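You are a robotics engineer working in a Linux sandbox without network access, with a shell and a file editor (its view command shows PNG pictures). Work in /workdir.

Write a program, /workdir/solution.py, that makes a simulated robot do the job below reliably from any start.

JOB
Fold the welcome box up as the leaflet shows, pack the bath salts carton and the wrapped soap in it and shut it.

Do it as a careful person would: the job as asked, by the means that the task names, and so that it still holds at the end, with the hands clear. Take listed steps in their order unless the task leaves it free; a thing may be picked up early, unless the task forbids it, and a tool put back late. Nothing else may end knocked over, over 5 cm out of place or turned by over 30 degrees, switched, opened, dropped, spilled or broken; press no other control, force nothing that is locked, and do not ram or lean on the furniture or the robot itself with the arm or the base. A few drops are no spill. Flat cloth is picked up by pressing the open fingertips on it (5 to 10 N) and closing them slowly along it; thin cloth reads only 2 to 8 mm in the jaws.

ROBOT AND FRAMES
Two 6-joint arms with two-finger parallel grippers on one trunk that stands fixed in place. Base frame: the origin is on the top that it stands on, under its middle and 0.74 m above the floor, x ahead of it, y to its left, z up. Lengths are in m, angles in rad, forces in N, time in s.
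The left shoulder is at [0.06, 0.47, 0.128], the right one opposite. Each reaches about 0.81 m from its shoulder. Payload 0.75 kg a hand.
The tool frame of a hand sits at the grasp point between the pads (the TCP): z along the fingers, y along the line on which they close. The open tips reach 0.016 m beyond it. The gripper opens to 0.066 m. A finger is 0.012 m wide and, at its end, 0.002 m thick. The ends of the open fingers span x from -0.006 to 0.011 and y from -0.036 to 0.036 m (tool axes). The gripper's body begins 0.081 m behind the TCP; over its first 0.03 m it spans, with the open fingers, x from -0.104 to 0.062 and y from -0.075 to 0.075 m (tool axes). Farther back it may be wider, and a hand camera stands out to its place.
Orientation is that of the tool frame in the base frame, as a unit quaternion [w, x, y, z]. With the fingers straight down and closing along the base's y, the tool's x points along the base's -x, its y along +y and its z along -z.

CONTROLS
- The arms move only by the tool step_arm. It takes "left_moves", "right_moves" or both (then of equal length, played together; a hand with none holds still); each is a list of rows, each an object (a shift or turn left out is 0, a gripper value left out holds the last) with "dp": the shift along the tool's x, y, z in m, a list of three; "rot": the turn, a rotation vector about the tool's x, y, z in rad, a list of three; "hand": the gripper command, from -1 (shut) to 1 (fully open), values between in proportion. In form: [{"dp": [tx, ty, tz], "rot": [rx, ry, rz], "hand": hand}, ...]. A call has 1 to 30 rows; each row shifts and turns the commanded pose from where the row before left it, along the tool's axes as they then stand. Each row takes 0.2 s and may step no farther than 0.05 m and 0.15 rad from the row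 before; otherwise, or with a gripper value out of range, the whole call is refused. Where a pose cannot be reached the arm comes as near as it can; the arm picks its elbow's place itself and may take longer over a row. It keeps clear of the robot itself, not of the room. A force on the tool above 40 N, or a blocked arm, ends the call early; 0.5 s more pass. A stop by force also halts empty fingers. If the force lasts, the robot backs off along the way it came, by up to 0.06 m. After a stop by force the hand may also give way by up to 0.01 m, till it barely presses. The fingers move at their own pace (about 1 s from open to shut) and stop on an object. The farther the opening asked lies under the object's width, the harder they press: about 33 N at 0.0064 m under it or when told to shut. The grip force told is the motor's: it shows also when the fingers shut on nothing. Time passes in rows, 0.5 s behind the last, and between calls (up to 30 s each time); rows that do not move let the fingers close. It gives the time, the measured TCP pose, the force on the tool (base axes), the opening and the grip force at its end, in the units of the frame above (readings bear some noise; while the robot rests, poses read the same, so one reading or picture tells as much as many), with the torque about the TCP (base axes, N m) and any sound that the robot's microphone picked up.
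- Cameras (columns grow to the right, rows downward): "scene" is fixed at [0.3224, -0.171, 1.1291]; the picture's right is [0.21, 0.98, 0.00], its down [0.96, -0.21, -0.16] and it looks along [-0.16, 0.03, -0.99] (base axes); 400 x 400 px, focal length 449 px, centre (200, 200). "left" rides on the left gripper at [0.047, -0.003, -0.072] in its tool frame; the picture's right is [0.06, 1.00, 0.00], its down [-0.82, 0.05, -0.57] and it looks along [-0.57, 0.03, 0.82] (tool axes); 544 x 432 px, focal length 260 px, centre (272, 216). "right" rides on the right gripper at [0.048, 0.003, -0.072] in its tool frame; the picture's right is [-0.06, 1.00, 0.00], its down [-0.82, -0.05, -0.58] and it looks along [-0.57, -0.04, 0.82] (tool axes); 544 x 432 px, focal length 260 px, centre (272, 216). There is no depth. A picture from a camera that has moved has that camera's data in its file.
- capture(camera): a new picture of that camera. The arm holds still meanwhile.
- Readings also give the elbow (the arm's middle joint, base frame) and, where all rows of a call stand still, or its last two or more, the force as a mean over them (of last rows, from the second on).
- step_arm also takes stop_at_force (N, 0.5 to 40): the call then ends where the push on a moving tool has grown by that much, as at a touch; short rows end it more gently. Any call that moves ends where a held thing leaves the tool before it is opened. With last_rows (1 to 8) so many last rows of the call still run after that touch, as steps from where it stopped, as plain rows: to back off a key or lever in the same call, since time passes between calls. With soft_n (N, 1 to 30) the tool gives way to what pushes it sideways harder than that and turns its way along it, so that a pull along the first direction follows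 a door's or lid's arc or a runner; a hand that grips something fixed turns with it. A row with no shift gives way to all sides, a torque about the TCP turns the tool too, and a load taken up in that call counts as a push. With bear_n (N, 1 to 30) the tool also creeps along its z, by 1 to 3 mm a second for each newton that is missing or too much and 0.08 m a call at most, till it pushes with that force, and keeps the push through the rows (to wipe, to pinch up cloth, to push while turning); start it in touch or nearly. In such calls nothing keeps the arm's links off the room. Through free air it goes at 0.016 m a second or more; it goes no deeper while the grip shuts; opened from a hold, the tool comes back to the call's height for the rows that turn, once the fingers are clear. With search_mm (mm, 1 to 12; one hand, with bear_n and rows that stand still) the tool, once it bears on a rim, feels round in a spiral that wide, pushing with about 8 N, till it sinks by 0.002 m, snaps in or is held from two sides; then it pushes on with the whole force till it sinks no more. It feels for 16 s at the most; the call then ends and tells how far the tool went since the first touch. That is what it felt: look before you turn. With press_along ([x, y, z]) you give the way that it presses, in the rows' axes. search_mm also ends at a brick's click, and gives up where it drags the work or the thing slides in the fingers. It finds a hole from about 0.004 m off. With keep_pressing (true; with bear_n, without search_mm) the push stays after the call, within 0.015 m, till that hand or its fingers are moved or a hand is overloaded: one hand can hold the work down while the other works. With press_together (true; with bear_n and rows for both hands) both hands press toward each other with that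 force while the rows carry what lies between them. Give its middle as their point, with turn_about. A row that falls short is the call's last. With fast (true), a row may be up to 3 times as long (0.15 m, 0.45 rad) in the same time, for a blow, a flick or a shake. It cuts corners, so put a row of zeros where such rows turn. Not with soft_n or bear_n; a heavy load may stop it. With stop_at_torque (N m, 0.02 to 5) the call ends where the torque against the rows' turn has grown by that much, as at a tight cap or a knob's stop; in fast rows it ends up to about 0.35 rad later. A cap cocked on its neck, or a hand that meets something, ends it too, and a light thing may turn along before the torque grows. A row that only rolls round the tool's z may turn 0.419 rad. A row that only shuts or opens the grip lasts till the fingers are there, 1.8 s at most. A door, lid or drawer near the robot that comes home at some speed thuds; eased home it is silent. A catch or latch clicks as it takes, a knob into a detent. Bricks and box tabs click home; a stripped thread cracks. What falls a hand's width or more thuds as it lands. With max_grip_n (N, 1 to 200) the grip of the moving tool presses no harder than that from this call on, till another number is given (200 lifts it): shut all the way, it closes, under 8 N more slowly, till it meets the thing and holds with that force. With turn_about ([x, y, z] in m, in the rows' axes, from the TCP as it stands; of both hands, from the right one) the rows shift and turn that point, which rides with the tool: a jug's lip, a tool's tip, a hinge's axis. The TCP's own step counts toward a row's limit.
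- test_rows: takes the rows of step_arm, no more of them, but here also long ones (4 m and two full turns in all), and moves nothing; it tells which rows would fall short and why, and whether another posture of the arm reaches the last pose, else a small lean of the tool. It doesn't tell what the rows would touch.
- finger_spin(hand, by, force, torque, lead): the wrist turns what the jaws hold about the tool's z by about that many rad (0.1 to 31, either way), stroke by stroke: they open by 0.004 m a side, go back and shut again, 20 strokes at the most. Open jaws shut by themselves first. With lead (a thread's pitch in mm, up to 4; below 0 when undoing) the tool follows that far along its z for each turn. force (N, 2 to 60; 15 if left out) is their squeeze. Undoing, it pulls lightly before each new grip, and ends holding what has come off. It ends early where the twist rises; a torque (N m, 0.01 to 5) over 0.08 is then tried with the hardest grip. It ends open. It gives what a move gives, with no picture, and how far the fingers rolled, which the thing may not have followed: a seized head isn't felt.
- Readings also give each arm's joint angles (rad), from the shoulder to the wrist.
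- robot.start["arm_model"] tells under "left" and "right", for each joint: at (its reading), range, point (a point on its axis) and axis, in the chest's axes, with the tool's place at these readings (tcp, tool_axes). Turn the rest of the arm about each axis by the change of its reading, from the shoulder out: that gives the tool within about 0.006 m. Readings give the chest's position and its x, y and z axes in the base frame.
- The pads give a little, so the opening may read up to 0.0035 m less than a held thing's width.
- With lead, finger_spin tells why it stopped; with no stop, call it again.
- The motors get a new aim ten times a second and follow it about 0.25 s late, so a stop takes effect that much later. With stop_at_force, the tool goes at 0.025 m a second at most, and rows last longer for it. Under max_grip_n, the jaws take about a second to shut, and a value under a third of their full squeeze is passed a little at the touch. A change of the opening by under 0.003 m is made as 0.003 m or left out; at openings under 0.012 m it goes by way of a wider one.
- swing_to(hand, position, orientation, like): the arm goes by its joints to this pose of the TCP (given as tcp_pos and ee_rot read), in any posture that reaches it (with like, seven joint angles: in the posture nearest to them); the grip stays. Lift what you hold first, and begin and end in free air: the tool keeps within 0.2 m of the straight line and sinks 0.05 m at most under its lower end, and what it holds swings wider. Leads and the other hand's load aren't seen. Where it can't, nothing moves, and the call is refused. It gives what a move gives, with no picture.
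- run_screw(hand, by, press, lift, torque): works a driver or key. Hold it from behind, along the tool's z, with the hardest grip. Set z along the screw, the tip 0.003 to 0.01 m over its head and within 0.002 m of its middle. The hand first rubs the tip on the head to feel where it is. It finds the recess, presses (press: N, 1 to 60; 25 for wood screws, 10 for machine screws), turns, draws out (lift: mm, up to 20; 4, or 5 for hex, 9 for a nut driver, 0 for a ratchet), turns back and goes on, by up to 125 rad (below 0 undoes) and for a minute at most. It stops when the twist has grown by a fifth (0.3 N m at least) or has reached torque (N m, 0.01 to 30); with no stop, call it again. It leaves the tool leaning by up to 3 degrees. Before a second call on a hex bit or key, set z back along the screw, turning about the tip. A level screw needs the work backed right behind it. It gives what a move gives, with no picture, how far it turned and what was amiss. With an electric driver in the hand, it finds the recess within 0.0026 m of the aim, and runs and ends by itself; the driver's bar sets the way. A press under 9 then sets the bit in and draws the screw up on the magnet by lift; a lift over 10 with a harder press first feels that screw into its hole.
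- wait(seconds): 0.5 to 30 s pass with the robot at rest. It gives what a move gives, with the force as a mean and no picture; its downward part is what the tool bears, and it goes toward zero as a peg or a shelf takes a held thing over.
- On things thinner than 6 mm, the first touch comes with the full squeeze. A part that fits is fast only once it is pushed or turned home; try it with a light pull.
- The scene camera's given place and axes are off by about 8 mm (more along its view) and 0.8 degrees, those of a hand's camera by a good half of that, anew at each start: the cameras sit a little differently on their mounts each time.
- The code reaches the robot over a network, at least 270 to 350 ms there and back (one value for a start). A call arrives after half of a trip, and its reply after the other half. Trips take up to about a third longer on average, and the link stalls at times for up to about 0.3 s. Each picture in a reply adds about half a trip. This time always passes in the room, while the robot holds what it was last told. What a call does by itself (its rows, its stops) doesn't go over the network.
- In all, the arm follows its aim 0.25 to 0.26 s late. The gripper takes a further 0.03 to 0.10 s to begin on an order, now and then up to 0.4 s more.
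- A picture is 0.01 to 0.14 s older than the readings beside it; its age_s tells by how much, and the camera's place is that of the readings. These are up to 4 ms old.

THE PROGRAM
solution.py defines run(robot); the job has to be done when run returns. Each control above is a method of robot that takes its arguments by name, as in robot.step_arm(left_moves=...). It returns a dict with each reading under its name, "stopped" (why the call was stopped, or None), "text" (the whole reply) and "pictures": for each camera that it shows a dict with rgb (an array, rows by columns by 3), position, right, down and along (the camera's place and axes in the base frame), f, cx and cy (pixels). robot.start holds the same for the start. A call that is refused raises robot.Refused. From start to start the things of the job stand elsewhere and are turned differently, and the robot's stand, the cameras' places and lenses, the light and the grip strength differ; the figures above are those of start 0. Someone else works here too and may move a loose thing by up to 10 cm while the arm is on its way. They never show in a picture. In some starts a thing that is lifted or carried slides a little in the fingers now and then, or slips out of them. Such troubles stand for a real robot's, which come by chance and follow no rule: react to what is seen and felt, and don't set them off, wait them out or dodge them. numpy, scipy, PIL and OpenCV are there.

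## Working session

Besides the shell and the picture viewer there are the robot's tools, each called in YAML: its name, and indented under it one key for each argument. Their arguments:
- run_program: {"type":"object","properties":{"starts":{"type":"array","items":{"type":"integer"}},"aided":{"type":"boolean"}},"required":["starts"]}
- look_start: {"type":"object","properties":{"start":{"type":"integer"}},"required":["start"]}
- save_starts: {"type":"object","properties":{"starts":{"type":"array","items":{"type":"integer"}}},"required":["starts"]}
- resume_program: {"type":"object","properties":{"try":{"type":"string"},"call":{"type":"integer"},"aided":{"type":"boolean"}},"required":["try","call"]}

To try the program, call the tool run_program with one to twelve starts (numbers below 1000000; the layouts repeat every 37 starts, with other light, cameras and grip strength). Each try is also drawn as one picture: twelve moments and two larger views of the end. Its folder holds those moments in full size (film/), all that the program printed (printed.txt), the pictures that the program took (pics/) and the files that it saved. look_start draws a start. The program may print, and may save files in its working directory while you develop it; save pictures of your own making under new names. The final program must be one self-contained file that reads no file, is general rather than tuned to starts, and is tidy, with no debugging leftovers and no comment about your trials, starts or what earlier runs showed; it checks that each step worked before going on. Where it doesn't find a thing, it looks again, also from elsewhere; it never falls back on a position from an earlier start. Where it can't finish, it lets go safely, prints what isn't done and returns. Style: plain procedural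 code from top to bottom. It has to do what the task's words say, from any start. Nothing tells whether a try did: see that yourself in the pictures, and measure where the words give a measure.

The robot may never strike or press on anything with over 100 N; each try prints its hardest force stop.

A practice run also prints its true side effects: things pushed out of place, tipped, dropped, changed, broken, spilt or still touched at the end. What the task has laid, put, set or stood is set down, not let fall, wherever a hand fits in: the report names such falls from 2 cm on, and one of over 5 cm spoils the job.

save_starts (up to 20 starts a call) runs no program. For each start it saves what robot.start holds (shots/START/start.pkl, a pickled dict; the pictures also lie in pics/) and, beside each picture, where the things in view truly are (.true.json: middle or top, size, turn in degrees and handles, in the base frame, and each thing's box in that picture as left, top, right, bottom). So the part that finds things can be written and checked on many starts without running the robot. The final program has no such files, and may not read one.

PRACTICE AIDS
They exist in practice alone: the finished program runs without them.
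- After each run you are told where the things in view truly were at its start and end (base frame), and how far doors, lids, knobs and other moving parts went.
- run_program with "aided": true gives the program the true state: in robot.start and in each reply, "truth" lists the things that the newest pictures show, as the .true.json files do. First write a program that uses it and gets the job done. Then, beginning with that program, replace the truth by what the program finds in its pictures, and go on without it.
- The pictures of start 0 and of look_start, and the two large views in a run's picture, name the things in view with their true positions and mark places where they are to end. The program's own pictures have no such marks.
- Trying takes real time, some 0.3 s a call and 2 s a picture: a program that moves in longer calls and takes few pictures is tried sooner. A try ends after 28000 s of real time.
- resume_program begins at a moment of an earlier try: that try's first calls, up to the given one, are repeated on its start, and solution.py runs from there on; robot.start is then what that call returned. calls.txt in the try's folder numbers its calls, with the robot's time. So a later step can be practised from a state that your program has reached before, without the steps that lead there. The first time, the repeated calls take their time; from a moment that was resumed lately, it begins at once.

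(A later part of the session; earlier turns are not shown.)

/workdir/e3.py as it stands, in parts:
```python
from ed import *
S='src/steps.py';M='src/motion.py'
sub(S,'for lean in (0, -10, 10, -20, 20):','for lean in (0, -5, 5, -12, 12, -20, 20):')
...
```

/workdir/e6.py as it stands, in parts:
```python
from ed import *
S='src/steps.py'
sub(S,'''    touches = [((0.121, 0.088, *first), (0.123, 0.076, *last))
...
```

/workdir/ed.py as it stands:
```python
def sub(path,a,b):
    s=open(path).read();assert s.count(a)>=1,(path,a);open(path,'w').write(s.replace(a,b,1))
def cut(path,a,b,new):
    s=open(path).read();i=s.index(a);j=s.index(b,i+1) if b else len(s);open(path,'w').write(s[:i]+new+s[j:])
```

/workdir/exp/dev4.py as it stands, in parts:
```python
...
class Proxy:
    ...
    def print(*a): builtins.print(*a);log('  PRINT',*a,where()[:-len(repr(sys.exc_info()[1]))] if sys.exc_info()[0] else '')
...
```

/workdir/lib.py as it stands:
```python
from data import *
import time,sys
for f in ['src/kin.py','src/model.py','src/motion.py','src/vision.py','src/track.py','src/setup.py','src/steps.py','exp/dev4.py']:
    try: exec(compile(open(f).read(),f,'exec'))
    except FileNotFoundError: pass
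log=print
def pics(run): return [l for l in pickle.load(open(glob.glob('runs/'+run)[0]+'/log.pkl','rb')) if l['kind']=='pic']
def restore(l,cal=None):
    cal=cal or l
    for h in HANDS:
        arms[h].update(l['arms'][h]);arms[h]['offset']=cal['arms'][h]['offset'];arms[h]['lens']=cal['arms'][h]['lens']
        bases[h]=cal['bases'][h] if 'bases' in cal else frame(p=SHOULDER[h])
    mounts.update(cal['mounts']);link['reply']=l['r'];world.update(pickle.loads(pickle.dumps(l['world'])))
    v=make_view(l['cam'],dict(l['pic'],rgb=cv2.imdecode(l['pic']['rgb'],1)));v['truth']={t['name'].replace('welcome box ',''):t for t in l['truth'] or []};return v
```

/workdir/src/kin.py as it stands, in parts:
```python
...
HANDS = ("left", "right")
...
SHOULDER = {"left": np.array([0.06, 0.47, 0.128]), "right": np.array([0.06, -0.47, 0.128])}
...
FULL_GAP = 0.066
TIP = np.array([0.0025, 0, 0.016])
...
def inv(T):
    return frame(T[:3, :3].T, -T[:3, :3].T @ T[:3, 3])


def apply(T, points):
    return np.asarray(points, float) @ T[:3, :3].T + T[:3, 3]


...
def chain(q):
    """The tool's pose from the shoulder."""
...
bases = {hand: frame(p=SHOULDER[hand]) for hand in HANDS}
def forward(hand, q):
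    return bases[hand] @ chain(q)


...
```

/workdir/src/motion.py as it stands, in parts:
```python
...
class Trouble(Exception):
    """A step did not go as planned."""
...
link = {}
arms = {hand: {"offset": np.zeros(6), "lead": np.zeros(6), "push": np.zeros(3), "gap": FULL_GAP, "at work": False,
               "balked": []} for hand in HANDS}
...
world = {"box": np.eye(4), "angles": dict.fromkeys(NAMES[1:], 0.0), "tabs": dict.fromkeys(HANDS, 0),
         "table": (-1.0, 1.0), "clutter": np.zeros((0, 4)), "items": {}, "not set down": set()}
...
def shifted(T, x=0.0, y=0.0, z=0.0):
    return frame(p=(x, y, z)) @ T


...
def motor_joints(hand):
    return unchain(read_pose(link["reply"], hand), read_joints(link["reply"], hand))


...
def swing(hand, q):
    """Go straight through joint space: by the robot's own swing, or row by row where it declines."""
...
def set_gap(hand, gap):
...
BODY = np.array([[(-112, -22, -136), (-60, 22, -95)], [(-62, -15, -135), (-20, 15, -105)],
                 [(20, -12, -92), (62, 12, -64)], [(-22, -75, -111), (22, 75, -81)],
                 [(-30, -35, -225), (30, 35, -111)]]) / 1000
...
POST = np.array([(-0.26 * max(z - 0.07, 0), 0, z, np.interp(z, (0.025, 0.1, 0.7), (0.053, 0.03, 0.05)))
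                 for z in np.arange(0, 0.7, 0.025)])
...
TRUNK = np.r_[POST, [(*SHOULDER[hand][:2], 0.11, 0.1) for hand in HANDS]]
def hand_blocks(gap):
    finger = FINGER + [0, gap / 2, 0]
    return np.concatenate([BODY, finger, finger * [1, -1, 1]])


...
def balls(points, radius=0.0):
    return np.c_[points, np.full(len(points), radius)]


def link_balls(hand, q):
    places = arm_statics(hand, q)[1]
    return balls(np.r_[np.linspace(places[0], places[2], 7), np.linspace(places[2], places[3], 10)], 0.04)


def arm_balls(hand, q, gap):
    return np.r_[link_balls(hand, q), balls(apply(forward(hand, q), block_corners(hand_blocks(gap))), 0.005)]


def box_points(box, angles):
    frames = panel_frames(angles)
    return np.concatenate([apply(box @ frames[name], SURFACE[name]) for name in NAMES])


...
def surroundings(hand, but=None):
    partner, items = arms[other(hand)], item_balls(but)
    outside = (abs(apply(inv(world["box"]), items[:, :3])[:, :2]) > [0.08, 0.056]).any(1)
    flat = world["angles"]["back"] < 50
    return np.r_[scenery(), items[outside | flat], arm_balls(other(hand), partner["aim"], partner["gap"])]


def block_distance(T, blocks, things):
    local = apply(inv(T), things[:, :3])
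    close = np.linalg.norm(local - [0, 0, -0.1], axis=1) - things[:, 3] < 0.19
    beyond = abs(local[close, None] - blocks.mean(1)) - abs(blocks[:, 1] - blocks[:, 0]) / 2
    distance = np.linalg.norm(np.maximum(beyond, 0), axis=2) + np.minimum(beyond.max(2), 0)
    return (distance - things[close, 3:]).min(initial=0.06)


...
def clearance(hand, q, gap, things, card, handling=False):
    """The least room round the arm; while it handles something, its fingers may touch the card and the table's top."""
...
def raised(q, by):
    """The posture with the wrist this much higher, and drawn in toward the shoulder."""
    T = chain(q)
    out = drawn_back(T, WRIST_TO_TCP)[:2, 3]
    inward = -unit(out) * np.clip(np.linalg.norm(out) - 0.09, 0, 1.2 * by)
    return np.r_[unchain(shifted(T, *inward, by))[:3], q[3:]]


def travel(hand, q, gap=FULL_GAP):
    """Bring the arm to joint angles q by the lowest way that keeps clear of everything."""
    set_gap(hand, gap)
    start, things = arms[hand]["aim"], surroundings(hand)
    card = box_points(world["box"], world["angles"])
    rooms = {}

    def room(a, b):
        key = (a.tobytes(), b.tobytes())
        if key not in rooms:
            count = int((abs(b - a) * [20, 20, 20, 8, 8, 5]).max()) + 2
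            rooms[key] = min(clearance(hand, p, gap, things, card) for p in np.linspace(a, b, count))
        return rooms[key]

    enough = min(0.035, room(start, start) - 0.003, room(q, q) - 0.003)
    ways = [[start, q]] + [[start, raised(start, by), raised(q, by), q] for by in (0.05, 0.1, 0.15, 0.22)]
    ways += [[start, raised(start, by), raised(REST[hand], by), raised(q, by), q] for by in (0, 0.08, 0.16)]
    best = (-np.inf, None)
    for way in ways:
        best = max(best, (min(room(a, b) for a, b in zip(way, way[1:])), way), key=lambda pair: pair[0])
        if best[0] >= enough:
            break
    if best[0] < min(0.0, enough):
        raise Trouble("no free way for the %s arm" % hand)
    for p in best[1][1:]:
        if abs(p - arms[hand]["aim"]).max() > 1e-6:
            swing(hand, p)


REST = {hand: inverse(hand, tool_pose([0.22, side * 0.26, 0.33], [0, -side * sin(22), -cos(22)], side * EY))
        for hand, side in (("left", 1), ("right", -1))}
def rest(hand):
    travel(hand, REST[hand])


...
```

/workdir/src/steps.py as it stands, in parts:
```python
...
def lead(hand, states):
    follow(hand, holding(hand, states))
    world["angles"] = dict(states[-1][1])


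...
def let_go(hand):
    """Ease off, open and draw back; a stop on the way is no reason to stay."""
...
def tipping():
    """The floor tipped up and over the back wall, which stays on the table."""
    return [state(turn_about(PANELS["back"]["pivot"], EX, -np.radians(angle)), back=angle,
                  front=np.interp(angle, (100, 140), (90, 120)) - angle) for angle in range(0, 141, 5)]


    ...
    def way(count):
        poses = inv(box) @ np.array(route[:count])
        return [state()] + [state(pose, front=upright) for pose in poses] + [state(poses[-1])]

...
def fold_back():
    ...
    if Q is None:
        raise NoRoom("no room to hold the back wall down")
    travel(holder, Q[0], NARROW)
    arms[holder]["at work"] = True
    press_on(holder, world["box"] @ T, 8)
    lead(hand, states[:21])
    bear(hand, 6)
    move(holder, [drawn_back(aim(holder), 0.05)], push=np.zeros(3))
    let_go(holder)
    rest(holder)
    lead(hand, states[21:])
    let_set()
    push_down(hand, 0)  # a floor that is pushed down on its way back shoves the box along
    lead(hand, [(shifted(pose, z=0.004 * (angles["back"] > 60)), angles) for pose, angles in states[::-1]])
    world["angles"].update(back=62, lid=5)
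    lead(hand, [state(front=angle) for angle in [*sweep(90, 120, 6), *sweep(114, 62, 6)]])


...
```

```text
truly, at the end (base frame, m): welcome box left wall top middle [0.197, 0.076, 0.058], turned to 88.7 degrees (shut 90.0, open 0.0); welcome box right wall top middle [0.181, -0.091, 0.058], turned to 88.2 degrees (shut 90.0, open 0.0); welcome box left lid wing middle [0.195, 0.067, 0.035], turned to 97.7 degrees (shut 90.0, open 0.0); welcome box right lid wing middle [0.181, -0.082, 0.035], turned to 97.7 degrees (shut 90.0, open 0.0); welcome box left outer wall middle [0.197, 0.078, 0.03], turned to 89.6 degrees (shut 90.0, open 0.0); welcome box right outer wall middle [0.181, -0.093, 0.03], turned to 89.5 degrees (shut 90.0, open 0.0); welcome box left inner wall middle [0.196, 0.073, 0.03], turned to 91.3 degrees (shut 90.0, open 0.0); welcome box right inner wall middle [0.182, -0.088, 0.03], turned to 91.3 degrees (shut 90.0, open 0.0); welcome box lid middle [0.189, -0.008, 0.056], turned to 90.5 degrees (shut 90.0, open 0.0); welcome box front wall middle [0.133, -0.003, 0.029], turned to 89.1 degrees (shut 90.0, open 0.0); welcome box tuck flap middle [0.135, -0.003, 0.029], turned to 89.1 degrees (shut 90.0, open 0.0); welcome box back wall middle [0.244, -0.013, 0.03], turned to 91.3 degrees (shut 90.0, open 0.0); guest shampoo miniature middle [0.44, 0.25, 0.028], turned 171.0 degrees; leaflet middle [0.473, -0.037, 0.133], turned -84.0 degrees
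truly, parts that move: welcome box left inner wall turns from 90 (shut) to 0 (open) degrees: 0 at the start, -0.1 to 107 on the way, 91.3 at the end; welcome box left wall top turns from 90 (shut) to 0 (open) degrees: 0 at the start, -0.1 to 102.5 on the way, 88.7 at the end; welcome box left outer wall turns from 90 (shut) to 0 (open) degrees: -0 at the start, -0.2 to 90.4 on the way, 89.6 at the end; welcome box left back ear turns from 90 (shut) to 0 (open) degrees: 0 at the start, 0 to 145.8 on the way, 89.5 at the end; welcome box lid turns from 90 (shut) to 0 (open) degrees: -0 at the start, -27.5 to 90.5 on the way, 90.5 at the end; welcome box tuck flap turns from 90 (shut) to 0 (open) degrees: -0 at the start, -4.4 to 121.9 on the way, 89.1 at the end; welcome box left lid wing turns from 90 (shut) to 0 (open) degrees: 0 at the start, -5.3 to 170.1 on the way, 97.7 at the end; welcome box left front ear turns from 90 (shut) to 0 (open) degrees: -0 at the start, -27.5 to 144.9 on the way, 89.5 at the end
bath salts carton packed: staged drop
wrapped soap packed: staged drop

start 22: the program ran to its end; ended at 1479 s after 934 calls; force stops 0; side effects: none; picture: runs/097_start22/film.png
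truly, at the start (base frame, m): welcome box middle [0.115, -0.241, 0.001], turned -124.0 degrees; bath salts carton middle [0.392, 0.039, 0.009], turned 99.0 degrees; welcome box inside top [0.118, -0.243, 0.002], turned -124.0 degrees; wrapped soap middle [-0.004, 0.192, 0.009], turned -33.0 degrees; welcome box lid middle [0.254, -0.335, 0.001], turned to -0.0 degrees (shut 90.0, open 0.0); welcome box tuck flap middle [0.321, -0.379, 0.001], turned to -0.0 degrees (shut 90.0, open 0.0); welcome box right lid wing middle [0.201, -0.418, 0.001], turned to 0.0 degrees (shut 90.0, open 0.0); welcome box left lid wing middle [0.311, -0.254, 0.001], turned to 0.0 degrees (shut 90.0, open 0.0); leaflet middle [0.498, -0.269, 0.133], turned -85.0 degrees; welcome box back wall middle [0.185, -0.288, 0.001], turned to -0.0 degrees (shut 90.0, open 0.0); welcome box right back ear middle [0.124, -0.377, 0.001], turned to 0.0 degrees (shut 90.0, open 0.0); welcome box left back ear middle [0.244, -0.198, 0.001], turned to 0.0 degrees (shut 90.0, open 0.0); guest shampoo miniature middle [0.44, 0.25, 0.028], turned 171.0 degrees; welcome box right outer wall middle [0.051, -0.336, 0.001], turned to -0.0 degrees (shut 90.0, open 0.0); welcome box left outer wall middle [0.179, -0.146, 0.001], turned to -0.0 degrees (shut 90.0, open 0.0); welcome box left wall top middle [0.196, -0.12, 0.001], turned to 0.0 degrees (shut 90.0, open 0.0)
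truly, at the end (base frame, m): welcome box left wall top middle [0.187, 0.076, 0.058], turned to 88.7 degrees (shut 90.0, open 0.0); welcome box right wall top middle [0.184, -0.092, 0.058], turned to 89.3 degrees (shut 90.0, open 0.0); welcome box left lid wing middle [0.186, 0.067, 0.035], turned to 98.2 degrees (shut 90.0, open 0.0); welcome box right lid wing middle [0.183, -0.082, 0.035], turned to 97.9 degrees (shut 90.0, open 0.0); welcome box left outer wall middle [0.188, 0.078, 0.03], turned to 89.5 degrees (shut 90.0, open 0.0); welcome box right outer wall middle [0.184, -0.094, 0.03], turned to 89.6 degrees (shut 90.0, open 0.0); welcome box left inner wall middle [0.187, 0.073, 0.03], turned to 91.2 degrees (shut 90.0, open 0.0); welcome box right inner wall middle [0.184, -0.089, 0.03], turned to 91.1 degrees (shut 90.0, open 0.0); welcome box lid middle [0.186, -0.008, 0.056], turned to 91.1 degrees (shut 90.0, open 0.0); welcome box front wall middle [0.129, -0.007, 0.029], turned to 89.4 degrees (shut 90.0, open 0.0); welcome box back wall middle [0.241, -0.009, 0.03], turned to 91.0 degrees (shut 90.0, open 0.0); guest shampoo miniature middle [0.44, 0.25, 0.028], turned 171.0 degrees; leaflet middle [0.498, -0.269, 0.133], turned -85.0 degrees
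truly, parts that move: welcome box lid turns from 90 (shut) to 0 (open) degrees: -0 at the start, -26.8 to 91.2 on the way, 91.1 at the end; welcome box tuck flap turns from 90 (shut) to 0 (open) degrees: -0 at the start, -6.1 to 120.9 on the way, 88.4 at the end; welcome box right lid wing turns from 90 (shut) to 0 (open) degrees: 0 at the start, 0 to 170.3 on the way, 97.9 at the end; welcome box left lid wing turns from 90 (shut) to 0 (open) degrees: 0 at the start, -0.3 to 171.4 on the way, 98.2 at the end; welcome box back wall turns from 90 (shut) to 0 (open) degrees: -0 at the start, -0.5 to 141.4 on the way, 91 at the end; welcome box right back ear turns from 90 (shut) to 0 (open) degrees: 0 at the start, -0.5 to 152.7 on the way, 89.5 at the end; welcome box left back ear turns from 90 (shut) to 0 (open) degrees: 0 at the start, 0 to 148.2 on the way, 89.5 at the end; welcome box right outer wall turns from 90 (shut) to 0 (open) degrees: -0 at the start, -19 to 90.5 on the way, 89.6 at the end
bath salts carton packed: staged drop
wrapped soap packed: staged drop

start 34: the program ran to its end; ended at 1318 s after 839 calls; force stops 0; side effects: none; picture: runs/097_start34/film.png
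truly, at the start (base frame, m): welcome box middle [0.155, 0.092, 0.001], turned 76.0 degrees; bath salts carton middle [0.157, -0.266, 0.009], turned 177.0 degrees; welcome box inside top [0.152, 0.093, 0.002], turned 76.0 degrees; wrapped soap middle [0.044, -0.201, 0.009], turned -11.0 degrees; welcome box front wall middle [0.237, 0.072, 0.001], turned to 0.0 degrees (shut 90.0, open 0.0); welcome box left front ear middle [0.21, -0.033, 0.001], turned to -0.0 degrees (shut 90.0, open 0.0); welcome box right front ear middle [0.262, 0.177, 0.001], turned to -0.0 degrees (shut 90.0, open 0.0); welcome box left outer wall middle [0.128, -0.02, 0.001], turned to -0.0 degrees (shut 90.0, open 0.0); welcome box right outer wall middle [0.183, 0.203, 0.001], turned to -0.0 degrees (shut 90.0, open 0.0); welcome box left wall top middle [0.121, -0.049, 0.001], turned to -0.0 degrees (shut 90.0, open 0.0); welcome box right wall top middle [0.19, 0.233, 0.001], turned to -0.0 degrees (shut 90.0, open 0.0); welcome box left inner wall middle [0.114, -0.079, 0.001], turned to -0.0 degrees (shut 90.0, open 0.0); welcome box right inner wall middle [0.197, 0.262, 0.001], turned to -0.0 degrees (shut 90.0, open 0.0); welcome box back wall middle [0.073, 0.112, 0.001], turned to -0.0 degrees (shut 90.0, open 0.0); welcome box left back ear middle [0.049, 0.006, 0.001], turned to 0.0 degrees (shut 90.0, open 0.0); welcome box right back ear middle [0.1, 0.216, 0.001], turned to -0.0 degrees (shut 90.0, open 0.0)
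truly, at the end (base frame, m): welcome box middle [0.259, -0.002, 0.001], turned 93.0 degrees; welcome box left wall top middle [0.264, -0.086, 0.058], turned to 88.0 degrees (shut 90.0, open 0.0); welcome box right wall top middle [0.254, 0.081, 0.058], turned to 88.2 degrees (shut 90.0, open 0.0); welcome box left lid wing middle [0.264, -0.076, 0.035], turned to 99.2 degrees (shut 90.0, open 0.0); welcome box right lid wing middle [0.255, 0.072, 0.035], turned to 97.8 degrees (shut 90.0, open 0.0); welcome box left outer wall middle [0.264, -0.088, 0.03], turned to 89.5 degrees (shut 90.0, open 0.0); welcome box right outer wall middle [0.254, 0.083, 0.03], turned to 89.6 degrees (shut 90.0, open 0.0); welcome box left inner wall middle [0.264, -0.083, 0.03], turned to 91.3 degrees (shut 90.0, open 0.0); welcome box right inner wall middle [0.254, 0.079, 0.03], turned to 91.7 degrees (shut 90.0, open 0.0); welcome box lid middle [0.259, -0.002, 0.056], turned to 91.0 degrees (shut 90.0, open 0.0); welcome box front wall middle [0.315, 0.001, 0.029], turned to 89.3 degrees (shut 90.0, open 0.0); welcome box back wall middle [0.204, -0.006, 0.03], turned to 91.1 degrees (shut 90.0, open 0.0)
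truly, parts that move: welcome box front wall turns from 90 (shut) to 0 (open) degrees: 0 at the start, -27.9 to 151.5 on the way, 89.3 at the end; welcome box left front ear turns from 90 (shut) to 0 (open) degrees: -0 at the start, -25 to 145.2 on the way, 89.5 at the end; welcome box right front ear turns from 90 (shut) to 0 (open) degrees: -0 at the start, -24.8 to 145.8 on the way, 89.5 at the end; welcome box left outer wall turns from 90 (shut) to 0 (open) degrees: -0 at the start, -0.1 to 90.5 on the way, 89.5 at the end; welcome box right outer wall turns from 90 (shut) to 0 (open) degrees: -0 at the start, -1.6 to 90.4 on the way, 89.6 at the end; welcome box left wall top turns from 90 (shut) to 0 (open) degrees: -0 at the start, -0 to 102.4 on the way, 88 at the end; welcome box right wall top turns from 90 (shut) to 0 (open) degrees: -0 at the start, -0.1 to 100.9 on the way, 88.2 at the end; welcome box left inner wall turns from 90 (shut) to 0 (open) degrees: -0 at the start, -0 to 97 on the way, 91.3 at the end
bath salts carton packed: staged drop
wrapped soap packed: staged drop

start 15: the program ran to its end; ended at 260 s after 163 calls; force stops 1, the hardest at 46 N; side effects: none; picture: runs/097_start15/film.png
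truly, at the start (base frame, m): welcome box middle [0.226, 0.029, 0.001], turned 79.0 degrees; bath salts carton middle [0.13, -0.264, 0.009], turned 49.0 degrees; welcome box inside top [0.222, 0.03, 0.002], turned 79.0 degrees; wrapped soap middle [0.008, -0.21, 0.009], turned 26.0 degrees; welcome box front wall middle [0.309, 0.014, 0.001], turned to 0.0 degrees (shut 90.0, open 0.0); welcome box right front ear middle [0.328, 0.12, 0.001], turned to -0.0 degrees (shut 90.0, open 0.0); welcome box left front ear middle [0.287, -0.092, 0.001], turned to -0.0 degrees (shut 90.0, open 0.0); welcome box right outer wall middle [0.247, 0.142, 0.001], turned to -0.0 degrees (shut 90.0, open 0.0); welcome box left outer wall middle [0.205, -0.083, 0.001], turned to -0.0 degrees (shut 90.0, open 0.0); welcome box back wall middle [0.143, 0.045, 0.001], turned to -0.0 degrees (shut 90.0, open 0.0); welcome box right wall top middle [0.253, 0.172, 0.001], turned to 0.0 degrees (shut 90.0, open 0.0); welcome box left wall top middle [0.199, -0.114, 0.001], turned to 0.0 degrees (shut 90.0, open 0.0); welcome box right inner wall middle [0.259, 0.202, 0.001], turned to 0.0 degrees (shut 90.0, open 0.0); welcome box right back ear middle [0.165, 0.151, 0.001], turned to 0.0 degrees (shut 90.0, open 0.0); welcome box left back ear middle [0.124, -0.062, 0.001], turned to 0.0 degrees (shut 90.0, open 0.0); welcome box left inner wall middle [0.193, -0.143, 0.001], turned to 0.0 degrees (shut 90.0, open 0.0)
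truly, at the end (base frame, m): welcome box middle [0.23, 0.094, 0.04], turned 81.0 degrees; bath salts carton middle [0.13, -0.264, 0.009], turned 49.0 degrees; welcome box inside top [0.227, 0.094, 0.038], turned 81.0 degrees; wrapped soap middle [0.008, -0.21, 0.009], turned 26.0 degrees; welcome box right front ear middle [0.302, 0.192, 0.101], turned to 0.3 degrees (shut 90.0, open 0.0); welcome box front wall middle [0.286, 0.085, 0.101], turned to 11.7 degrees (shut 90.0, open 0.0); welcome box right wall top middle [0.252, 0.237, 0.04], turned to -1.0 degrees (shut 90.0, open 0.0); welcome box right inner wall middle [0.257, 0.267, 0.04], turned to -1.0 degrees (shut 90.0, open 0.0); welcome box right outer wall middle [0.247, 0.207, 0.04], turned to 0.6 degrees (shut 90.0, open 0.0); welcome box right back ear middle [0.18, 0.211, 0.002], turned to 1.1 degrees (shut 90.0, open 0.0); welcome box left front ear middle [0.269, -0.022, 0.101], turned to 0.7 degrees (shut 90.0, open 0.0); welcome box left inner wall middle [0.203, -0.08, 0.04], turned to -0.0 degrees (shut 90.0, open 0.0); welcome box right lid wing middle [0.093, 0.215, 0.002], turned to 1.1 degrees (shut 90.0, open 0.0); welcome box left wall top middle [0.208, -0.05, 0.04], turned to -0.1 degrees (shut 90.0, open 0.0); welcome box back wall middle [0.162, 0.104, 0.001], turned to 44.4 degrees (shut 90.0, open 0.0); welcome box left outer wall middle [0.213, -0.019, 0.04], turned to 0.6 degrees (shut 90.0, open 0.0)
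truly, parts that move: welcome box front wall turns from 90 (shut) to 0 (open) degrees: 0 at the start, -5.5 to 105.3 on the way, 11.7 at the end; welcome box right front ear turns from 90 (shut) to 0 (open) degrees: -0 at the start, -0 to 0.3 on the way, 0.3 at the end; welcome box left front ear turns from 90 (shut) to 0 (open) degrees: -0 at the start, -11.9 to 8.8 on the way, 0.7 at the end; welcome box right outer wall turns from 90 (shut) to 0 (open) degrees: -0 at the start, -4.2 to 0.6 on the way, 0.6 at the end; welcome box left outer wall turns from 90 (shut) to 0 (open) degrees: -0 at the start, -0 to 0.6 on the way, 0.6 at the end; welcome box back wall turns from 90 (shut) to 0 (open) degrees: -0 at the start, -0 to 96.7 on the way, 44.4 at the end; welcome box right wall top turns from 90 (shut) to 0 (open) degrees: 0 at the start, -4.3 to 0 on the way, -1 at the end; welcome box left wall top turns from 90 (shut) to 0 (open) degrees: 0 at the start, -0.1 to 0 on the way, -0.1 at the end
back wall up: stopped (right hand): the force on the tool passed its limit at 46 N (the readings are from after the stop); the commanded pose is now the measured one

start 23: the program ran to its end; ended at 1049 s after 646 calls; force stops 0; side effects: hk bar was dropped, not set down; wrapped soap was let fall 6 cm into its place; picture: runs/097_start23/film.png
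truly, at the start (base frame, m): welcome box middle [0.258, 0.021, 0.001], turned 119.0 degrees; bath salts carton middle [0.259, -0.299, 0.009], turned -41.0 degrees; welcome box inside top [0.255, 0.019, 0.002], turned 119.0 degrees; wrapped soap middle [0.027, -0.157, 0.011], turned 79.0 degrees; welcome box front wall middle [0.332, 0.062, 0.001], turned to -0.0 degrees (shut 90.0, open 0.0); welcome box left outer wall middle [0.314, -0.079, 0.001], turned to 0.0 degrees (shut 90.0, open 0.0); welcome box left front ear middle [0.383, -0.033, 0.001], turned to -0.0 degrees (shut 90.0, open 0.0); welcome box back wall middle [0.185, -0.021, 0.001], turned to -0.0 degrees (shut 90.0, open 0.0); welcome box left wall top middle [0.33, -0.106, 0.001], turned to 0.0 degrees (shut 90.0, open 0.0); welcome box right outer wall middle [0.202, 0.12, 0.001], turned to -0.0 degrees (shut 90.0, open 0.0); welcome box left back ear middle [0.239, -0.114, 0.001], turned to 0.0 degrees (shut 90.0, open 0.0); welcome box right front ear middle [0.278, 0.155, 0.001], turned to -0.0 degrees (shut 90.0, open 0.0); welcome box left inner wall middle [0.344, -0.133, 0.001], turned to 0.0 degrees (shut 90.0, open 0.0); welcome box right back ear middle [0.133, 0.074, 0.001], turned to 0.0 degrees (shut 90.0, open 0.0); welcome box right wall top middle [0.187, 0.147, 0.001], turned to -0.0 degrees (shut 90.0, open 0.0); welcome box lid middle [0.112, -0.062, 0.001], turned to -0.0 degrees (shut 90.0, open 0.0)
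truly, at the end (base frame, m): welcome box middle [0.275, -0.001, 0.001], turned 92.0 degrees; bath salts carton middle [0.268, 0.027, 0.011], turned -1.0 degrees; welcome box inside top [0.271, -0.001, 0.002], turned 92.0 degrees; wrapped soap middle [0.286, -0.105, 0.024], turned 2.0 degrees; guest shampoo miniature middle [-0.14, -0.35, 0.028], turned -9.0 degrees; welcome box right lid wing middle [0.209, 0.096, 0.114], turned to -1.2 degrees (shut 90.0, open 0.0); welcome box tuck flap middle [0.203, -0.003, 0.192], turned to -0.0 degrees (shut 90.0, open 0.0); leaflet middle [-0.184, -0.05, 0.133], turned 84.0 degrees; welcome box right wall top middle [0.272, 0.083, 0.058], turned to 88.8 degrees (shut 90.0, open 0.0); welcome box lid middle [0.213, -0.003, 0.113], turned to -6.2 degrees (shut 90.0, open 0.0); welcome box right outer wall middle [0.272, 0.085, 0.03], turned to 89.6 degrees (shut 90.0, open 0.0); welcome box right inner wall middle [0.272, 0.081, 0.03], turned to 91.5 degrees (shut 90.0, open 0.0); welcome box back wall middle [0.219, -0.003, 0.03], turned to 89.7 degrees (shut 90.0, open 0.0); welcome box front wall middle [0.331, 0.001, 0.029], turned to 89.2 degrees (shut 90.0, open 0.0); welcome box left lid wing middle [0.216, -0.102, 0.114], turned to 0.6 degrees (shut 90.0, open 0.0)
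truly, parts that move: welcome box front wall turns from 90 (shut) to 0 (open) degrees: -0 at the start, -31.2 to 151.2 on the way, 89.2 at the end; welcome box left outer wall turns from 90 (shut) to 0 (open) degrees: 0 at the start, -0.2 to 90.5 on the way, 89.6 at the end; welcome box left front ear turns from 90 (shut) to 0 (open) degrees: -0 at the start, -23.7 to 146.9 on the way, 89.5 at the end; welcome box back wall turns from 90 (shut) to 0 (open) degrees: -0 at the start, -0.1 to 141 on the way, 89.7 at the end; welcome box left wall top turns from 90 (shut) to 0 (open) degrees: 0 at the start, -0.1 to 100.9 on the way, 87.6 at the end; welcome box right outer wall turns from 90 (shut) to 0 (open) degrees: -0 at the start, -2 to 90.4 on the way, 89.6 at the end; welcome box left back ear turns from 90 (shut) to 0 (open) degrees: 0 at the start, -1.3 to 148.4 on the way, 89.5 at the end; welcome box right front ear turns from 90 (shut) to 0 (open) degrees: -0 at the start, -23.7 to 145.7 on the way, 89.5 at the end
bath salts carton packed: staged drop
wrapped soap packed: staged drop
wrapped soap packed: no room for the left hand
wrapped soap packed: the right arm falls short
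```

```bash
cd /workdir; cp -r src old/src_097; cut -c1-200 runs/097_start15/log.txt | tail -26; cat mv.py | head -20; python3 mv.py 097_start15 112 150 | cut -c1-170
```

```text
63 #0 front wall up t=91 cpu=16 p22
85   look 0.53 (291,113,80) err(-0,-0,-1) F=0/0
85 #1 front wall up t=133 cpu=19 p27
108   look 0.53 (304,125,81) err(-1,0,-0) F=0/0
108 #2 front wall up t=165 cpu=23 p32
124   look 0.52 (302,126,81) err(-1,1,-0) F=55/56
124 #3 back wall up t=196 cpu=26 p37
147   ! ['stopped (right hand): the force on the tool passed its limit at 46 N (the readings are fro']
147   PRINT back wall up: stopped (right hand): the force on the tool passed its limit at 46 N (the readings are from after the stop); the commanded pose is now the measured one do_job fold_back rest 
148   FORCE left [2.3, -16.2, 6.1]
163    items  b(-239,-277,9,5)~(-240,-275,6) w(-291,-154,9,162)~(-290,-152,164)
163 Traceback (most recent call last):
  File "solution.py", line 2219, in run
    raise_arms(robot);get_ready();main(Counter())
                                  ~~~~^^^^^^^^^^^
  File "solution.py", line 2248, in main
    try: do_job(tries)
         ~~~~~~^^^^^^^
  File "solution.py", line 2137, in do_job
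    views = look(changed)
  File "solution.py", line 2194, in look
    v=_look(worked,*a,**k);report(v,worked);return v
  File "solution.py", line 1230, in look
    raise Trouble("the box is not in sight")
<run_path>.Trouble: the box is not in sight

# mv.py RUN a b : tip places (box frame), forces for calls a..b
exec(open('lib.py').read())
L=pickle.load(open(glob.glob('runs/'+sys.argv[1]+'*')[0]+'/log.pkl','rb'));a,b=int(sys.argv[2]),int(sys.argv[3]);prev={}
for l in L:
    if 'world' in l and l['n']<=b: S=l;bases.update(l['bases'])
    if l['kind']=='move':
        if a<=l['n']<=b:
            s=''
            for h in HANDS:
                if h in prev and np.allclose(prev[h][0],l['aim'][h]) and abs(prev[h][1]-l['r'][h+'_finger_gap'])<5e-4 and np.linalg.norm(prev[h][2]-l['r'][h+'_contact_force'])<4: continue
                link['reply']=l['r'];arms[h]['offset']=S['arms'][h]['offset'];B=inv(S['world']['box']);T=B@true_pose(h);A=B@forward(h,l['aim'][h])
                s+=' %s tip(%.0f,%.0f,%.0f) e(%.0f,%.0f,%.0f) F(%.0f,%.0f,%.0f) g%.1f/%.0f'%(h[0],*apply(T,TIP)*1e3,*(apply(T,TIP)-apply(A,TIP))*1e3,*B[:3,:3]@l['r'][h+'_contact_force'],l['r'][h+'_finger_gap']*1e3,l['r'][h+'_grasp_force'])
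            print(l['n'],'%.0f'%l['r']['time'],l['name'][:2],s)
        prev={h:(l['aim'][h],l['r'][h+'_finger_gap'],np.array(l['r'][h+'_contact_force'])) for h in HANDS}
113 176 st  l tip(44,-91,14) e(-1,0,1) F(-2,-5,-2) g65.9/0
114 178 st  l tip(44,-90,14) e(-1,1,1) F(-1,-3,-0) g1.4/32
115 185 st  l tip(44,-46,38) e(-1,-1,1) F(-1,-2,0) g1.3/33
116 188 st  l tip(45,-71,35) e(-0,1,1) F(-0,3,1) g1.3/33
117 190 st  l tip(45,-71,35) e(0,0,0) F(0,3,2) g32.3/0
118 191 st  l tip(88,-86,66) e(1,1,-0) F(-0,-1,-2) g32.3/0
119 193 st  l tip(88,-85,67) e(1,1,1) F(-0,1,-2) g65.9/0
120 194 sw  l tip(148,-85,215) e(0,-0,0) F(1,-0,-1) g65.9/0
121 196 sw  r tip(-147,-85,215) e(0,-0,-0) F(-5,3,-2) g65.9/0
125 203 sw  r tip(-395,15,329) e(0,0,-1) F(2,-1,1) g65.9/0
126 205 st  l tip(147,-89,218) e(-0,-1,3) F(-1,-5,2) g35.0/0
127 206 sw  l tip(54,-105,71) e(0,1,-1) F(2,6,0) g35.0/0
130 209 st  l tip(45,-78,31) e(0,-1,-0) F(-3,-7,-1) g35.0/0
131 211 st  l tip(46,-78,31) e(1,-1,-0) F(-3,-6,-1) g1.1/33
132 214 st  l tip(45,-57,38) e(-0,-1,0) F(-2,-4,-1) g1.1/33
133 216 st  r tip(-397,15,328) e(-2,1,-2) F(0,-1,-0) g2.9/0
134 218 sw  r tip(-54,109,52) e(-0,3,-0) F(-4,-0,0) g2.9/0
135 220 st  r tip(-54,107,11) e(-0,1,-1) F(-0,0,2) g2.9/0
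136 221 st  r tip(-55,107,6) e(-1,1,-1) F(-0,1,2) g2.9/0
137 222 st  r tip(-55,107,5) e(-0,1,-0) F(2,-0,4) g2.9/0
138 223 st  r tip(-54,107,5) e(-0,1,1) F(-0,1,2) g2.9/0
139 224 st  r tip(-55,107,4) e(-0,1,1) F(-1,2,4) g2.7/0
140 226 st  r tip(-55,107,4) e(-0,1,2) F(-2,0,5) g2.7/0
141 227 st  r tip(-54,107,4) e(-0,1,2) F(-4,-0,12) g1.9/0
142 232 st  l tip(47,72,148) e(2,-4,0) F(-2,-3,2) g1.3/33
143 233 st  l tip(47,74,148) e(2,-2,-0) F(-2,-2,6) g1.3/33
144 234 st  r tip(-71,133,41) e(-0,0,-0) F(4,2,-1) g2.9/0
145 236 st  r tip(-88,164,84) e(-0,1,0) F(1,0,-2) g2.9/0
146 238 st  r tip(-88,163,86) e(-0,0,2) F(1,0,-1) g65.9/0
147 239 sw  l tip(16,82,159) e(-29,6,11) F(-2,-3,5) g1.4/32 r tip(-162,91,177) e(233,76,-153) F(-5,2,0) g65.8/0
148 240 st  l tip(29,83,159) e(-16,8,11) F(-16,-5,6) g1.1/33 r tip(-154,101,174) e(8,10,-3) F(8,2,-5) g65.9/0
149 242 st  l tip(45,78,154) e(-0,3,6) F(-2,-1,1) g32.2/0 r tip(-157,89,173) e(5,-2,-3) F(-1,2,-1) g65.9/0
150 243 st  l tip(55,79,203) e(1,3,1) F(-1,0,-2) g32.2/0
```

```bash
cd /workdir && cat d3.py | head -20; ls runs/097_start15 runs/097_start15/film; cat > t15.py <<'E'
exec(open('lib.py').read())
L=pickle.load(open('runs/097_start15/log.pkl','rb'))
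S=[l for l in L if 'world' in l and l['n']<=147][-1];world.update(S['world']);bases.update(S['bases'])
for h in HANDS: arms[h].update(S['arms'][h])
M={l['n']:l for l in L if l['kind']=='move'}
a=M[146]['aim']['right'];b=M[147]['aim']['right'];print(a.round(2),b.round(2),REST['right'].round(2))
arms['left']['aim']=M[146]['aim']['left'];arms['left']['gap']=0
pose,ang=tipping()[20];true=box_points(world['box']@pose,ang);assumed=box_points(world['box'],ang);th=surroundings('right');far=np.array([[9,9,9.]])
link['reply']=M[147]['r'];print('stopped at',(motor_joints('right')+arms['right']['offset']).round(2))
for k,q in enumerate(np.linspace(a,b,13)):
    print(k,(apply(inv(world['box'])@forward('right',q),TIP)*1e3).round(),'true card %.0f assumed %.0f things %.0f'%(clearance('right',q,FULL_GAP,balls(far),true)*1e3,clearance('right',q,FULL_GAP,balls(far),assumed)*1e3,clearance('right',q,FULL_GAP,th,far)*1e3))
E
python3 t15.py
```

```text
__name__='x';exec(open('dry.py').read())
def at_step(run,k):
    S=[l for l in pickle.load(open(glob.glob('runs/'+run+'*')[0]+'/log.pkl','rb')) if l['kind']=='step'][k]
    layout(0);world.clear();world.update(S['world']);map_room()
    for h in HANDS: arms[h].update(offset=S['arms'][h]['offset'],aim=S['arms'][h]['aim'],sent=chain(S['arms'][h]['aim']))
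    link['reply']=link['robot'].reply();return Counter(S['tries'])
exec(sys.argv[1])
runs/097_start15:
calls.txt
film
film.png
log.pkl
log.txt
pics
printed.txt
solution.py

runs/097_start15/film:
00_0s.png
01_17s.png
02_37s.png
03_62s.png
04_79s.png
05_107s.png
06_124s.png
07_144s.png
08_166s.png
09_198s.png
10_232s.png
11_260s.png
[ 1.7   0.57  1.33 -0.73  1.18  0.3 ] [ 0.69 -0.44  1.65  0.3   1.68 -0.81] [ 0.69 -0.44  1.65  0.3   1.68 -0.81]
stopped at [ 1.46  0.24  1.43 -0.35  1.31 -0.22]
0 [-87. 163.  84.] true card 55 assumed 59 things -29
1 [-106.  125.  109.] true card 16 assumed 57 things 18
2 [-128.   91.  133.] true card 3 assumed 27 things 49
3 [-152.   63.  155.] true card 21 assumed 31 things 6
4 [-179.   39.  178.] true card 40 assumed 60 things 28
5 [-207.   20.  199.] true card 60 assumed 60 things 59
6 [-236.    6.  220.] true card 60 assumed 60 things 60
7 [-265.   -3.  240.] true card 60 assumed 60 things 60
8 [-294.   -8.  259.] true card 60 assumed 60 things 60
9 [-321.   -8.  278.] true card 60 assumed 60 things 60
10 [-348.   -4.  296.] true card 60 assumed 60 things 60
11 [-373.    3.  314.] true card 60 assumed 60 things 60
12 [-395.   15.  330.] true card 60 assumed 60 things 60
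```

```bash
cd /workdir && cat >> t15.py <<'E'
print('---')
G={'post':POST,'clutter':world['clutter'],'links':link_balls('left',arms['left']['aim']),'hand':arm_balls('left',arms['left']['aim'],0)[17:]}
qs=[M[n]['aim']['right'] for n in (134,141,144)]+list(np.linspace(a,b,25)[:10])+[motor_joints('right')+arms['right']['offset']]
for q in qs:
    T=forward('right',q)
    print((apply(T,TIP)*1e3).round(),{k:round(clearance('right',q,FULL_GAP,v,far,True)*1e3) for k,v in G.items()},[round(block_distance(T,B[None],G['hand'])*1e3) for B in BODY])
print((apply(forward('left',arms['left']['aim']),BODY.mean(1))*1e3).round())
E
python3 t15.py | sed -n '/---/,$p'
```

```text
---
[188.  90.  53.] {'post': 26, 'clutter': 47, 'links': 47, 'hand': 47} [60, 60, 60, 60, 60]
[188.  90.   3.] {'post': -3, 'clutter': -3, 'links': -3, 'hand': -3} [60, 60, 60, 60, 60]
[159.  79.  41.] {'post': -7, 'clutter': 36, 'links': 36, 'hand': 36} [60, 60, 60, 60, 60]
[127.  66.  84.] {'post': -29, 'clutter': 60, 'links': 60, 'hand': 60} [60, 60, 60, 60, 60]
[144.  55.  97.] {'post': -4, 'clutter': 60, 'links': 60, 'hand': 60} [60, 60, 60, 60, 60]
[161.  42. 109.] {'post': 18, 'clutter': 60, 'links': 60, 'hand': 60} [60, 60, 60, 60, 60]
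[177.  29. 121.] {'post': 42, 'clutter': 60, 'links': 60, 'hand': 58} [60, 60, 60, 58, 60]
[191.  15. 133.] {'post': 60, 'clutter': 60, 'links': 60, 'hand': 49} [49, 60, 60, 60, 60]
[203.   1. 144.] {'post': 60, 'clutter': 60, 'links': 60, 'hand': 26} [26, 53, 60, 60, 60]
[215. -14. 155.] {'post': 60, 'clutter': 60, 'links': 60, 'hand': 6} [6, 53, 60, 60, 60]
[225. -29. 167.] {'post': 60, 'clutter': 60, 'links': 60, 'hand': 13} [13, 60, 60, 60, 60]
[234. -44. 178.] {'post': 60, 'clutter': 60, 'links': 60, 'hand': 28} [28, 60, 60, 60, 60]
[242. -60. 188.] {'post': 60, 'clutter': 60, 'links': 60, 'hand': 43} [43, 60, 60, 60, 60]
[185. -19. 177.] {'post': 60, 'clutter': 60, 'links': 60, 'hand': 51} [51, 60, 60, 60, 60]
[[224. 119. 293.]
 [232. 164. 290.]
 [244. 236. 234.]
 [237. 199. 259.]
 [240. 212. 330.]]
```

View /workdir/runs/097_start15/film/10_232s.png

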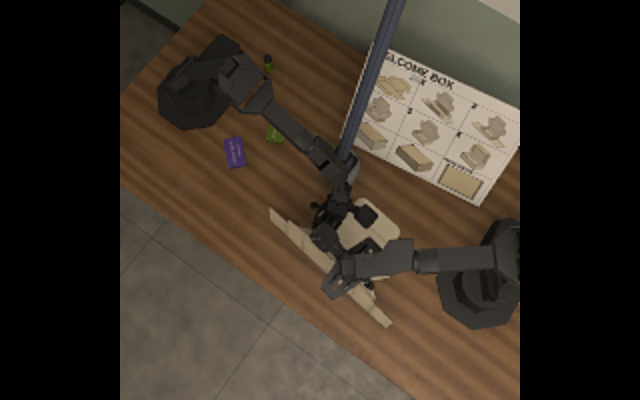

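```bash
cd /workdir && python3 - <<'E'
s=open('t15.py').read();s=s[:s.index("for k,q in enumerate")]
s+='''
def prof(way,card): return np.concatenate([[clearance('right',p,FULL_GAP,th,card) for p in np.linspace(u,v,int((abs(v-u)*[20,20,20,8,8,5]).max())+2)] for u,v in zip(way,way[1:])])
def dip(r):
    level=np.minimum(np.maximum.accumulate(r),np.maximum.accumulate(r[::-1])[::-1]);return r[r<level-0.003].min(initial=0.06)
for start in (a,M[144]['aim']['right']):
    q=b;ways = [[start, q]] + [[start, raised(start, by), raised(q, by), q] for by in (0.05, 0.1, 0.15, 0.22)]
    ways += [[start, raised(start, by), raised(REST['right'], by), raised(q, by), q] for by in (0, 0.08, 0.16)]
    ways += [[start,np.r_[q[:3],start[3:]],q],[start,np.r_[start[:3],q[3:]],q]]
    for w in ways: r=prof(w,assumed);print('min %.0f dip %.0f true dip %.0f'%(r.min()*1e3,dip(r)*1e3,dip(prof(w,true))*1e3))
    print()
'''
open('t15b.py','w').write(s)
E
python3 t15b.py
```

```text
[ 1.7   0.57  1.33 -0.73  1.18  0.3 ] [ 0.69 -0.44  1.65  0.3   1.68 -0.81] [ 0.69 -0.44  1.65  0.3   1.68 -0.81]
stopped at [ 1.46  0.24  1.43 -0.35  1.31 -0.22]
min -29 dip 11 true dip -4
min -29 dip 60 true dip 60
min -29 dip 60 true dip 60
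min -29 dip 60 true dip 60
min -29 dip 60 true dip 60
min -29 dip 11 true dip -4
min -29 dip 60 true dip 60
min -29 dip 60 true dip 60
min -29 dip 0 true dip 0
min -46 dip -46 true dip -46

min -7 dip -3 true dip -7
min -7 dip 24 true dip -3
min -7 dip 60 true dip 60
min -7 dip 60 true dip 60
min -7 dip 60 true dip 60
min -7 dip -3 true dip -7
min -7 dip 60 true dip 60
min -7 dip 60 true dip 60
min -22 dip -22 true dip -22
min -44 dip -44 true dip -44
```

```bash
cd /workdir && python3 - <<'E'
from ed import *
cut('src/motion.py','def travel(','REST = ','''def bottleneck(rooms):
    """The least room along a way, apart from where it only widens from its start or narrows toward its end."""
    widest = np.minimum(np.maximum.accumulate(rooms), np.maximum.accumulate(rooms[::-1])[::-1])
    return rooms[rooms < widest - 0.003].min(initial=1.0)


def travel(hand, q, gap=FULL_GAP, box=None):
    """Bring the arm to joint angles q by the lowest way that keeps clear of everything."""
    set_gap(hand, gap)
    start, things = arms[hand]["aim"], surroundings(hand)
    card = box_points(world["box"] if box is None else box, world["angles"])

    def rooms(way):
        return np.array([clearance(hand, p, gap, things, card) for a, b in zip(way, way[1:])
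                         for p in np.linspace(a, b, int((abs(b - a) * [20, 20, 20, 8, 8, 5]).max()) + 2)])

    ways = [[start, q]] + [[start, raised(start, by), raised(q, by), q] for by in (0.05, 0.1, 0.15, 0.22)]
    ways += [[start, raised(start, by), raised(REST[hand], by), raised(q, by), q] for by in (0, 0.08, 0.16)]
    best = (-np.inf, None)
    for k, way in enumerate(ways):
        if best[0] < 0.035:
            best = max(best, (bottleneck(rooms(way)) - 0.0003 * k, way), key=lambda pair: pair[0])
    if best[0] < min(0.003, *rooms([start, start]), *rooms([q, q])) - 0.003:
        raise Trouble("no free way for the %s arm" % hand)
    for p in best[1][1:]:
        if abs(p - arms[hand]["aim"]).max() > 1e-6:
            swing(hand, p)


''')
sub('src/steps.py','''    let_go(holder)
    rest(holder)
    lead(hand, states[21:])''','''    let_go(holder)
    travel(holder, REST[holder], box=world["box"] @ states[20][0])
    lead(hand, states[21:])''')
E
grep -A22 "packed t=" runs/097_start12/log.txt | head -22 | cut -c1-190; echo; grep -A5 "packed t=" runs/097_start0/log.txt | head -6 | cut -c1-170
```

```text
(no output)
```

```bash
cd /workdir && grep -A20 "#[0-9]* bath salts carton packed" runs/097_start12/log.txt | grep -v look | head -14 | cut -c1-200; echo; grep -B1 -A4 "#[0-9]* bath salts carton packed" runs/097_start0/log.txt | head -6 | cut -c1-170; grep -m3 -n "reach\|would meet" runs/097_start12/calls.txt | cut -c1-300
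```

```text
437 #12 bath salts carton packed bath salts carton t=734 cpu=49 p85
437    items  b(-300,135,9,59)~(-301,134,60) w(-164,239,9,144)~(-163,241,147)
444   ! ['right hand out of reach, approached as far as the arm can: row 3 (row 3: the arm would mee']
444   PRINT bath salts carton packed: the right arm falls short do_job pack put move move 
452 #13 bath salts carton found bath salts carton t=761 cpu=53 p90
452    items  b(-300,135,9,59) w(-164,239,9,144)~(-163,241,147)
464 #14 bath salts carton packed bath salts carton t=778 cpu=55 p96
464    items  b(-300,135,9,59)~(-299,135,61) w(-164,239,9,144)~(-163,241,147)
468 REFUSED swing_to it found no way there; nothing moved
476   ! ['right hand out of reach, approached as far as the arm can: row 3 (row 3: the arm would mee']
476   PRINT bath salts carton packed: the right arm falls short do_job pack put move move 
484 #15 bath salts carton found bath salts carton t=816 cpu=60 p101
484    items  b(-300,135,9,59) w(-164,238,9,144)~(-163,241,147)
496 #16 bath salts carton packed bath salts carton t=834 cpu=62 p107

448   look 0.58 (262,0,92) err(0,1,1) L=-12/-12 fe-=90/90 o-=90/90 r-=90/88 i-=90/93
448 #12 bath salts carton packed bath salts carton t=741 cpu=48 p85
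448    items  b(-296,65,9,89)~(-294,65,90) w(-288,242,9,100)~(-288,240,105)
468   PRINT bath salts carton packed: the right hand missed the bath salts carton do_job pack put 
475   look 0.57 (262,1,92) err(0,0,1)
475 #13 bath salts carton found bath salts carton t=777 cpu=52 p90
```

```bash
cd /workdir && cat > t12.py <<'E'
exec(open('lib.py').read())
L=pickle.load(open('runs/097_start12/log.pkl','rb'));far=np.array([[9,9,9.]])
bad=[int(l.split()[0]) for l in open('runs/097_start12/log.txt') if 'out of reach' in l]
M={l['n']:l for l in L if l['kind']=='move'}
S=[l for l in L if 'world' in l and l['n']<=440][-1];world.update(S['world']);bases.update(S['bases'])
for h in HANDS: arms[h].update(S['arms'][h])
print('offset',np.degrees(arms['right']['offset']).round(1))
g=[n for n in M if n>440 and M[n]['r']['right_grasp_force']>5][0]
for n in sorted(sum([[b-1,b] for b in bad],[])+[g-13,g-12,g]):
    if n not in M: n=max(k for k in M if k<n)
    q=M[n]['aim']['right'];T=forward('right',q);A=shifted(chain(q-arms['right']['offset']),*SHOULDER['right'])
    print(n,n in bad,q.round(2),(T[:3,3]*1e3).round(),'z',T[:3,2].round(2),'x',T[:3,0].round(2),'trunk %.0f'%(block_distance(A,hand_blocks(FULL_GAP),TRUNK)*1e3),'links %.0f'%(block_distance(T,hand_blocks(FULL_GAP),link_balls('right',q)[:7])*1e3))
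E
python3 t12.py; sed -n 444p runs/097_start12/calls.txt | cut -c1-400; python3 mv.py 097_start0 464 469 | cut -c1-150; grep -A3 "^48[0-9] #14" runs/097_start0/log.txt | cut -c1-120 | head -2
```

```text
offset [-0.4  0.   0.2  0.6 -0.   0.9]
441 False [ 1.06 -0.58  2.57  0.1   1.15  1.58] [ 124. -319.   91.] z [-0.07  0.05 -1.  ] x [-0.85  0.53  0.09] trunk -4 links 50
444 True [ 1.07 -0.5   2.65  0.1   0.99  1.57] [ 122. -319.   57.] z [-0.07  0.05 -1.  ] x [-0.85  0.53  0.09] trunk -11 links 44
473 False [ 1.07 -0.57  2.56 -3.05 -1.15 -1.58] [ 124. -316.   91.] z [-0.08  0.04 -1.  ] x [-0.86  0.5   0.09] trunk -2 links 53
476 True [ 1.07 -0.5   2.65 -3.04 -0.99 -1.57] [ 122. -319.   57.] z [-0.07  0.05 -1.  ] x [-0.85  0.53  0.09] trunk -11 links 44
500 False [ 0.92 -0.53  2.56  0.22  1.17  1.29] [ 126. -315.   90.] z [-0.19  0.09 -0.98] x [-0.87  0.44  0.21] trunk 1 links 56
503 True [ 0.91 -0.49  2.66  0.25  1.01  1.33] [ 123. -319.   56.] z [-0.18  0.11 -0.98] x [-0.83  0.52  0.21] trunk -12 links 44
524 False [ 1.52 -0.47  2.51 -0.2   1.2  -1.01] [ 105. -305.   90.] z [ 0.18 -0.1  -0.98] x [ 0.84 -0.49  0.21] trunk 6 links 59
527 False [ 1.52 -0.39  2.59 -0.21  1.06 -0.95] [ 106. -307.   56.] z [ 0.18 -0.11 -0.98] x [ 0.83 -0.52  0.21] trunk -2 links 56
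539 False [ 1.52 -0.27  2.65 -0.24  0.88 -0.9 ] [ 106. -307.   20.] z [ 0.18 -0.11 -0.98] x [ 0.83 -0.52  0.21] trunk -3 links 57
444 750.7 s step_arm
464 765 st  r tip(-296,58,16) e(-0,-0,0) F(-0,-0,1) g65.8/0
465 766 st  r tip(-296,57,13) e(-0,-0,-0) F(1,-1,2) g65.8/0
466 767 st  r tip(-296,58,6) e(-0,-0,1) F(1,-0,1) g65.8/0
467 769 st  r tip(-297,58,5) e(-1,1,-0) F(-1,1,-0) g44.8/0
468 770 st  r tip(-297,59,4) e(-1,1,-1) F(-0,1,0) g65.8/0
469 772 st  r tip(-297,46,57) e(-1,-0,-2) F(0,0,-2) g65.8/0
```

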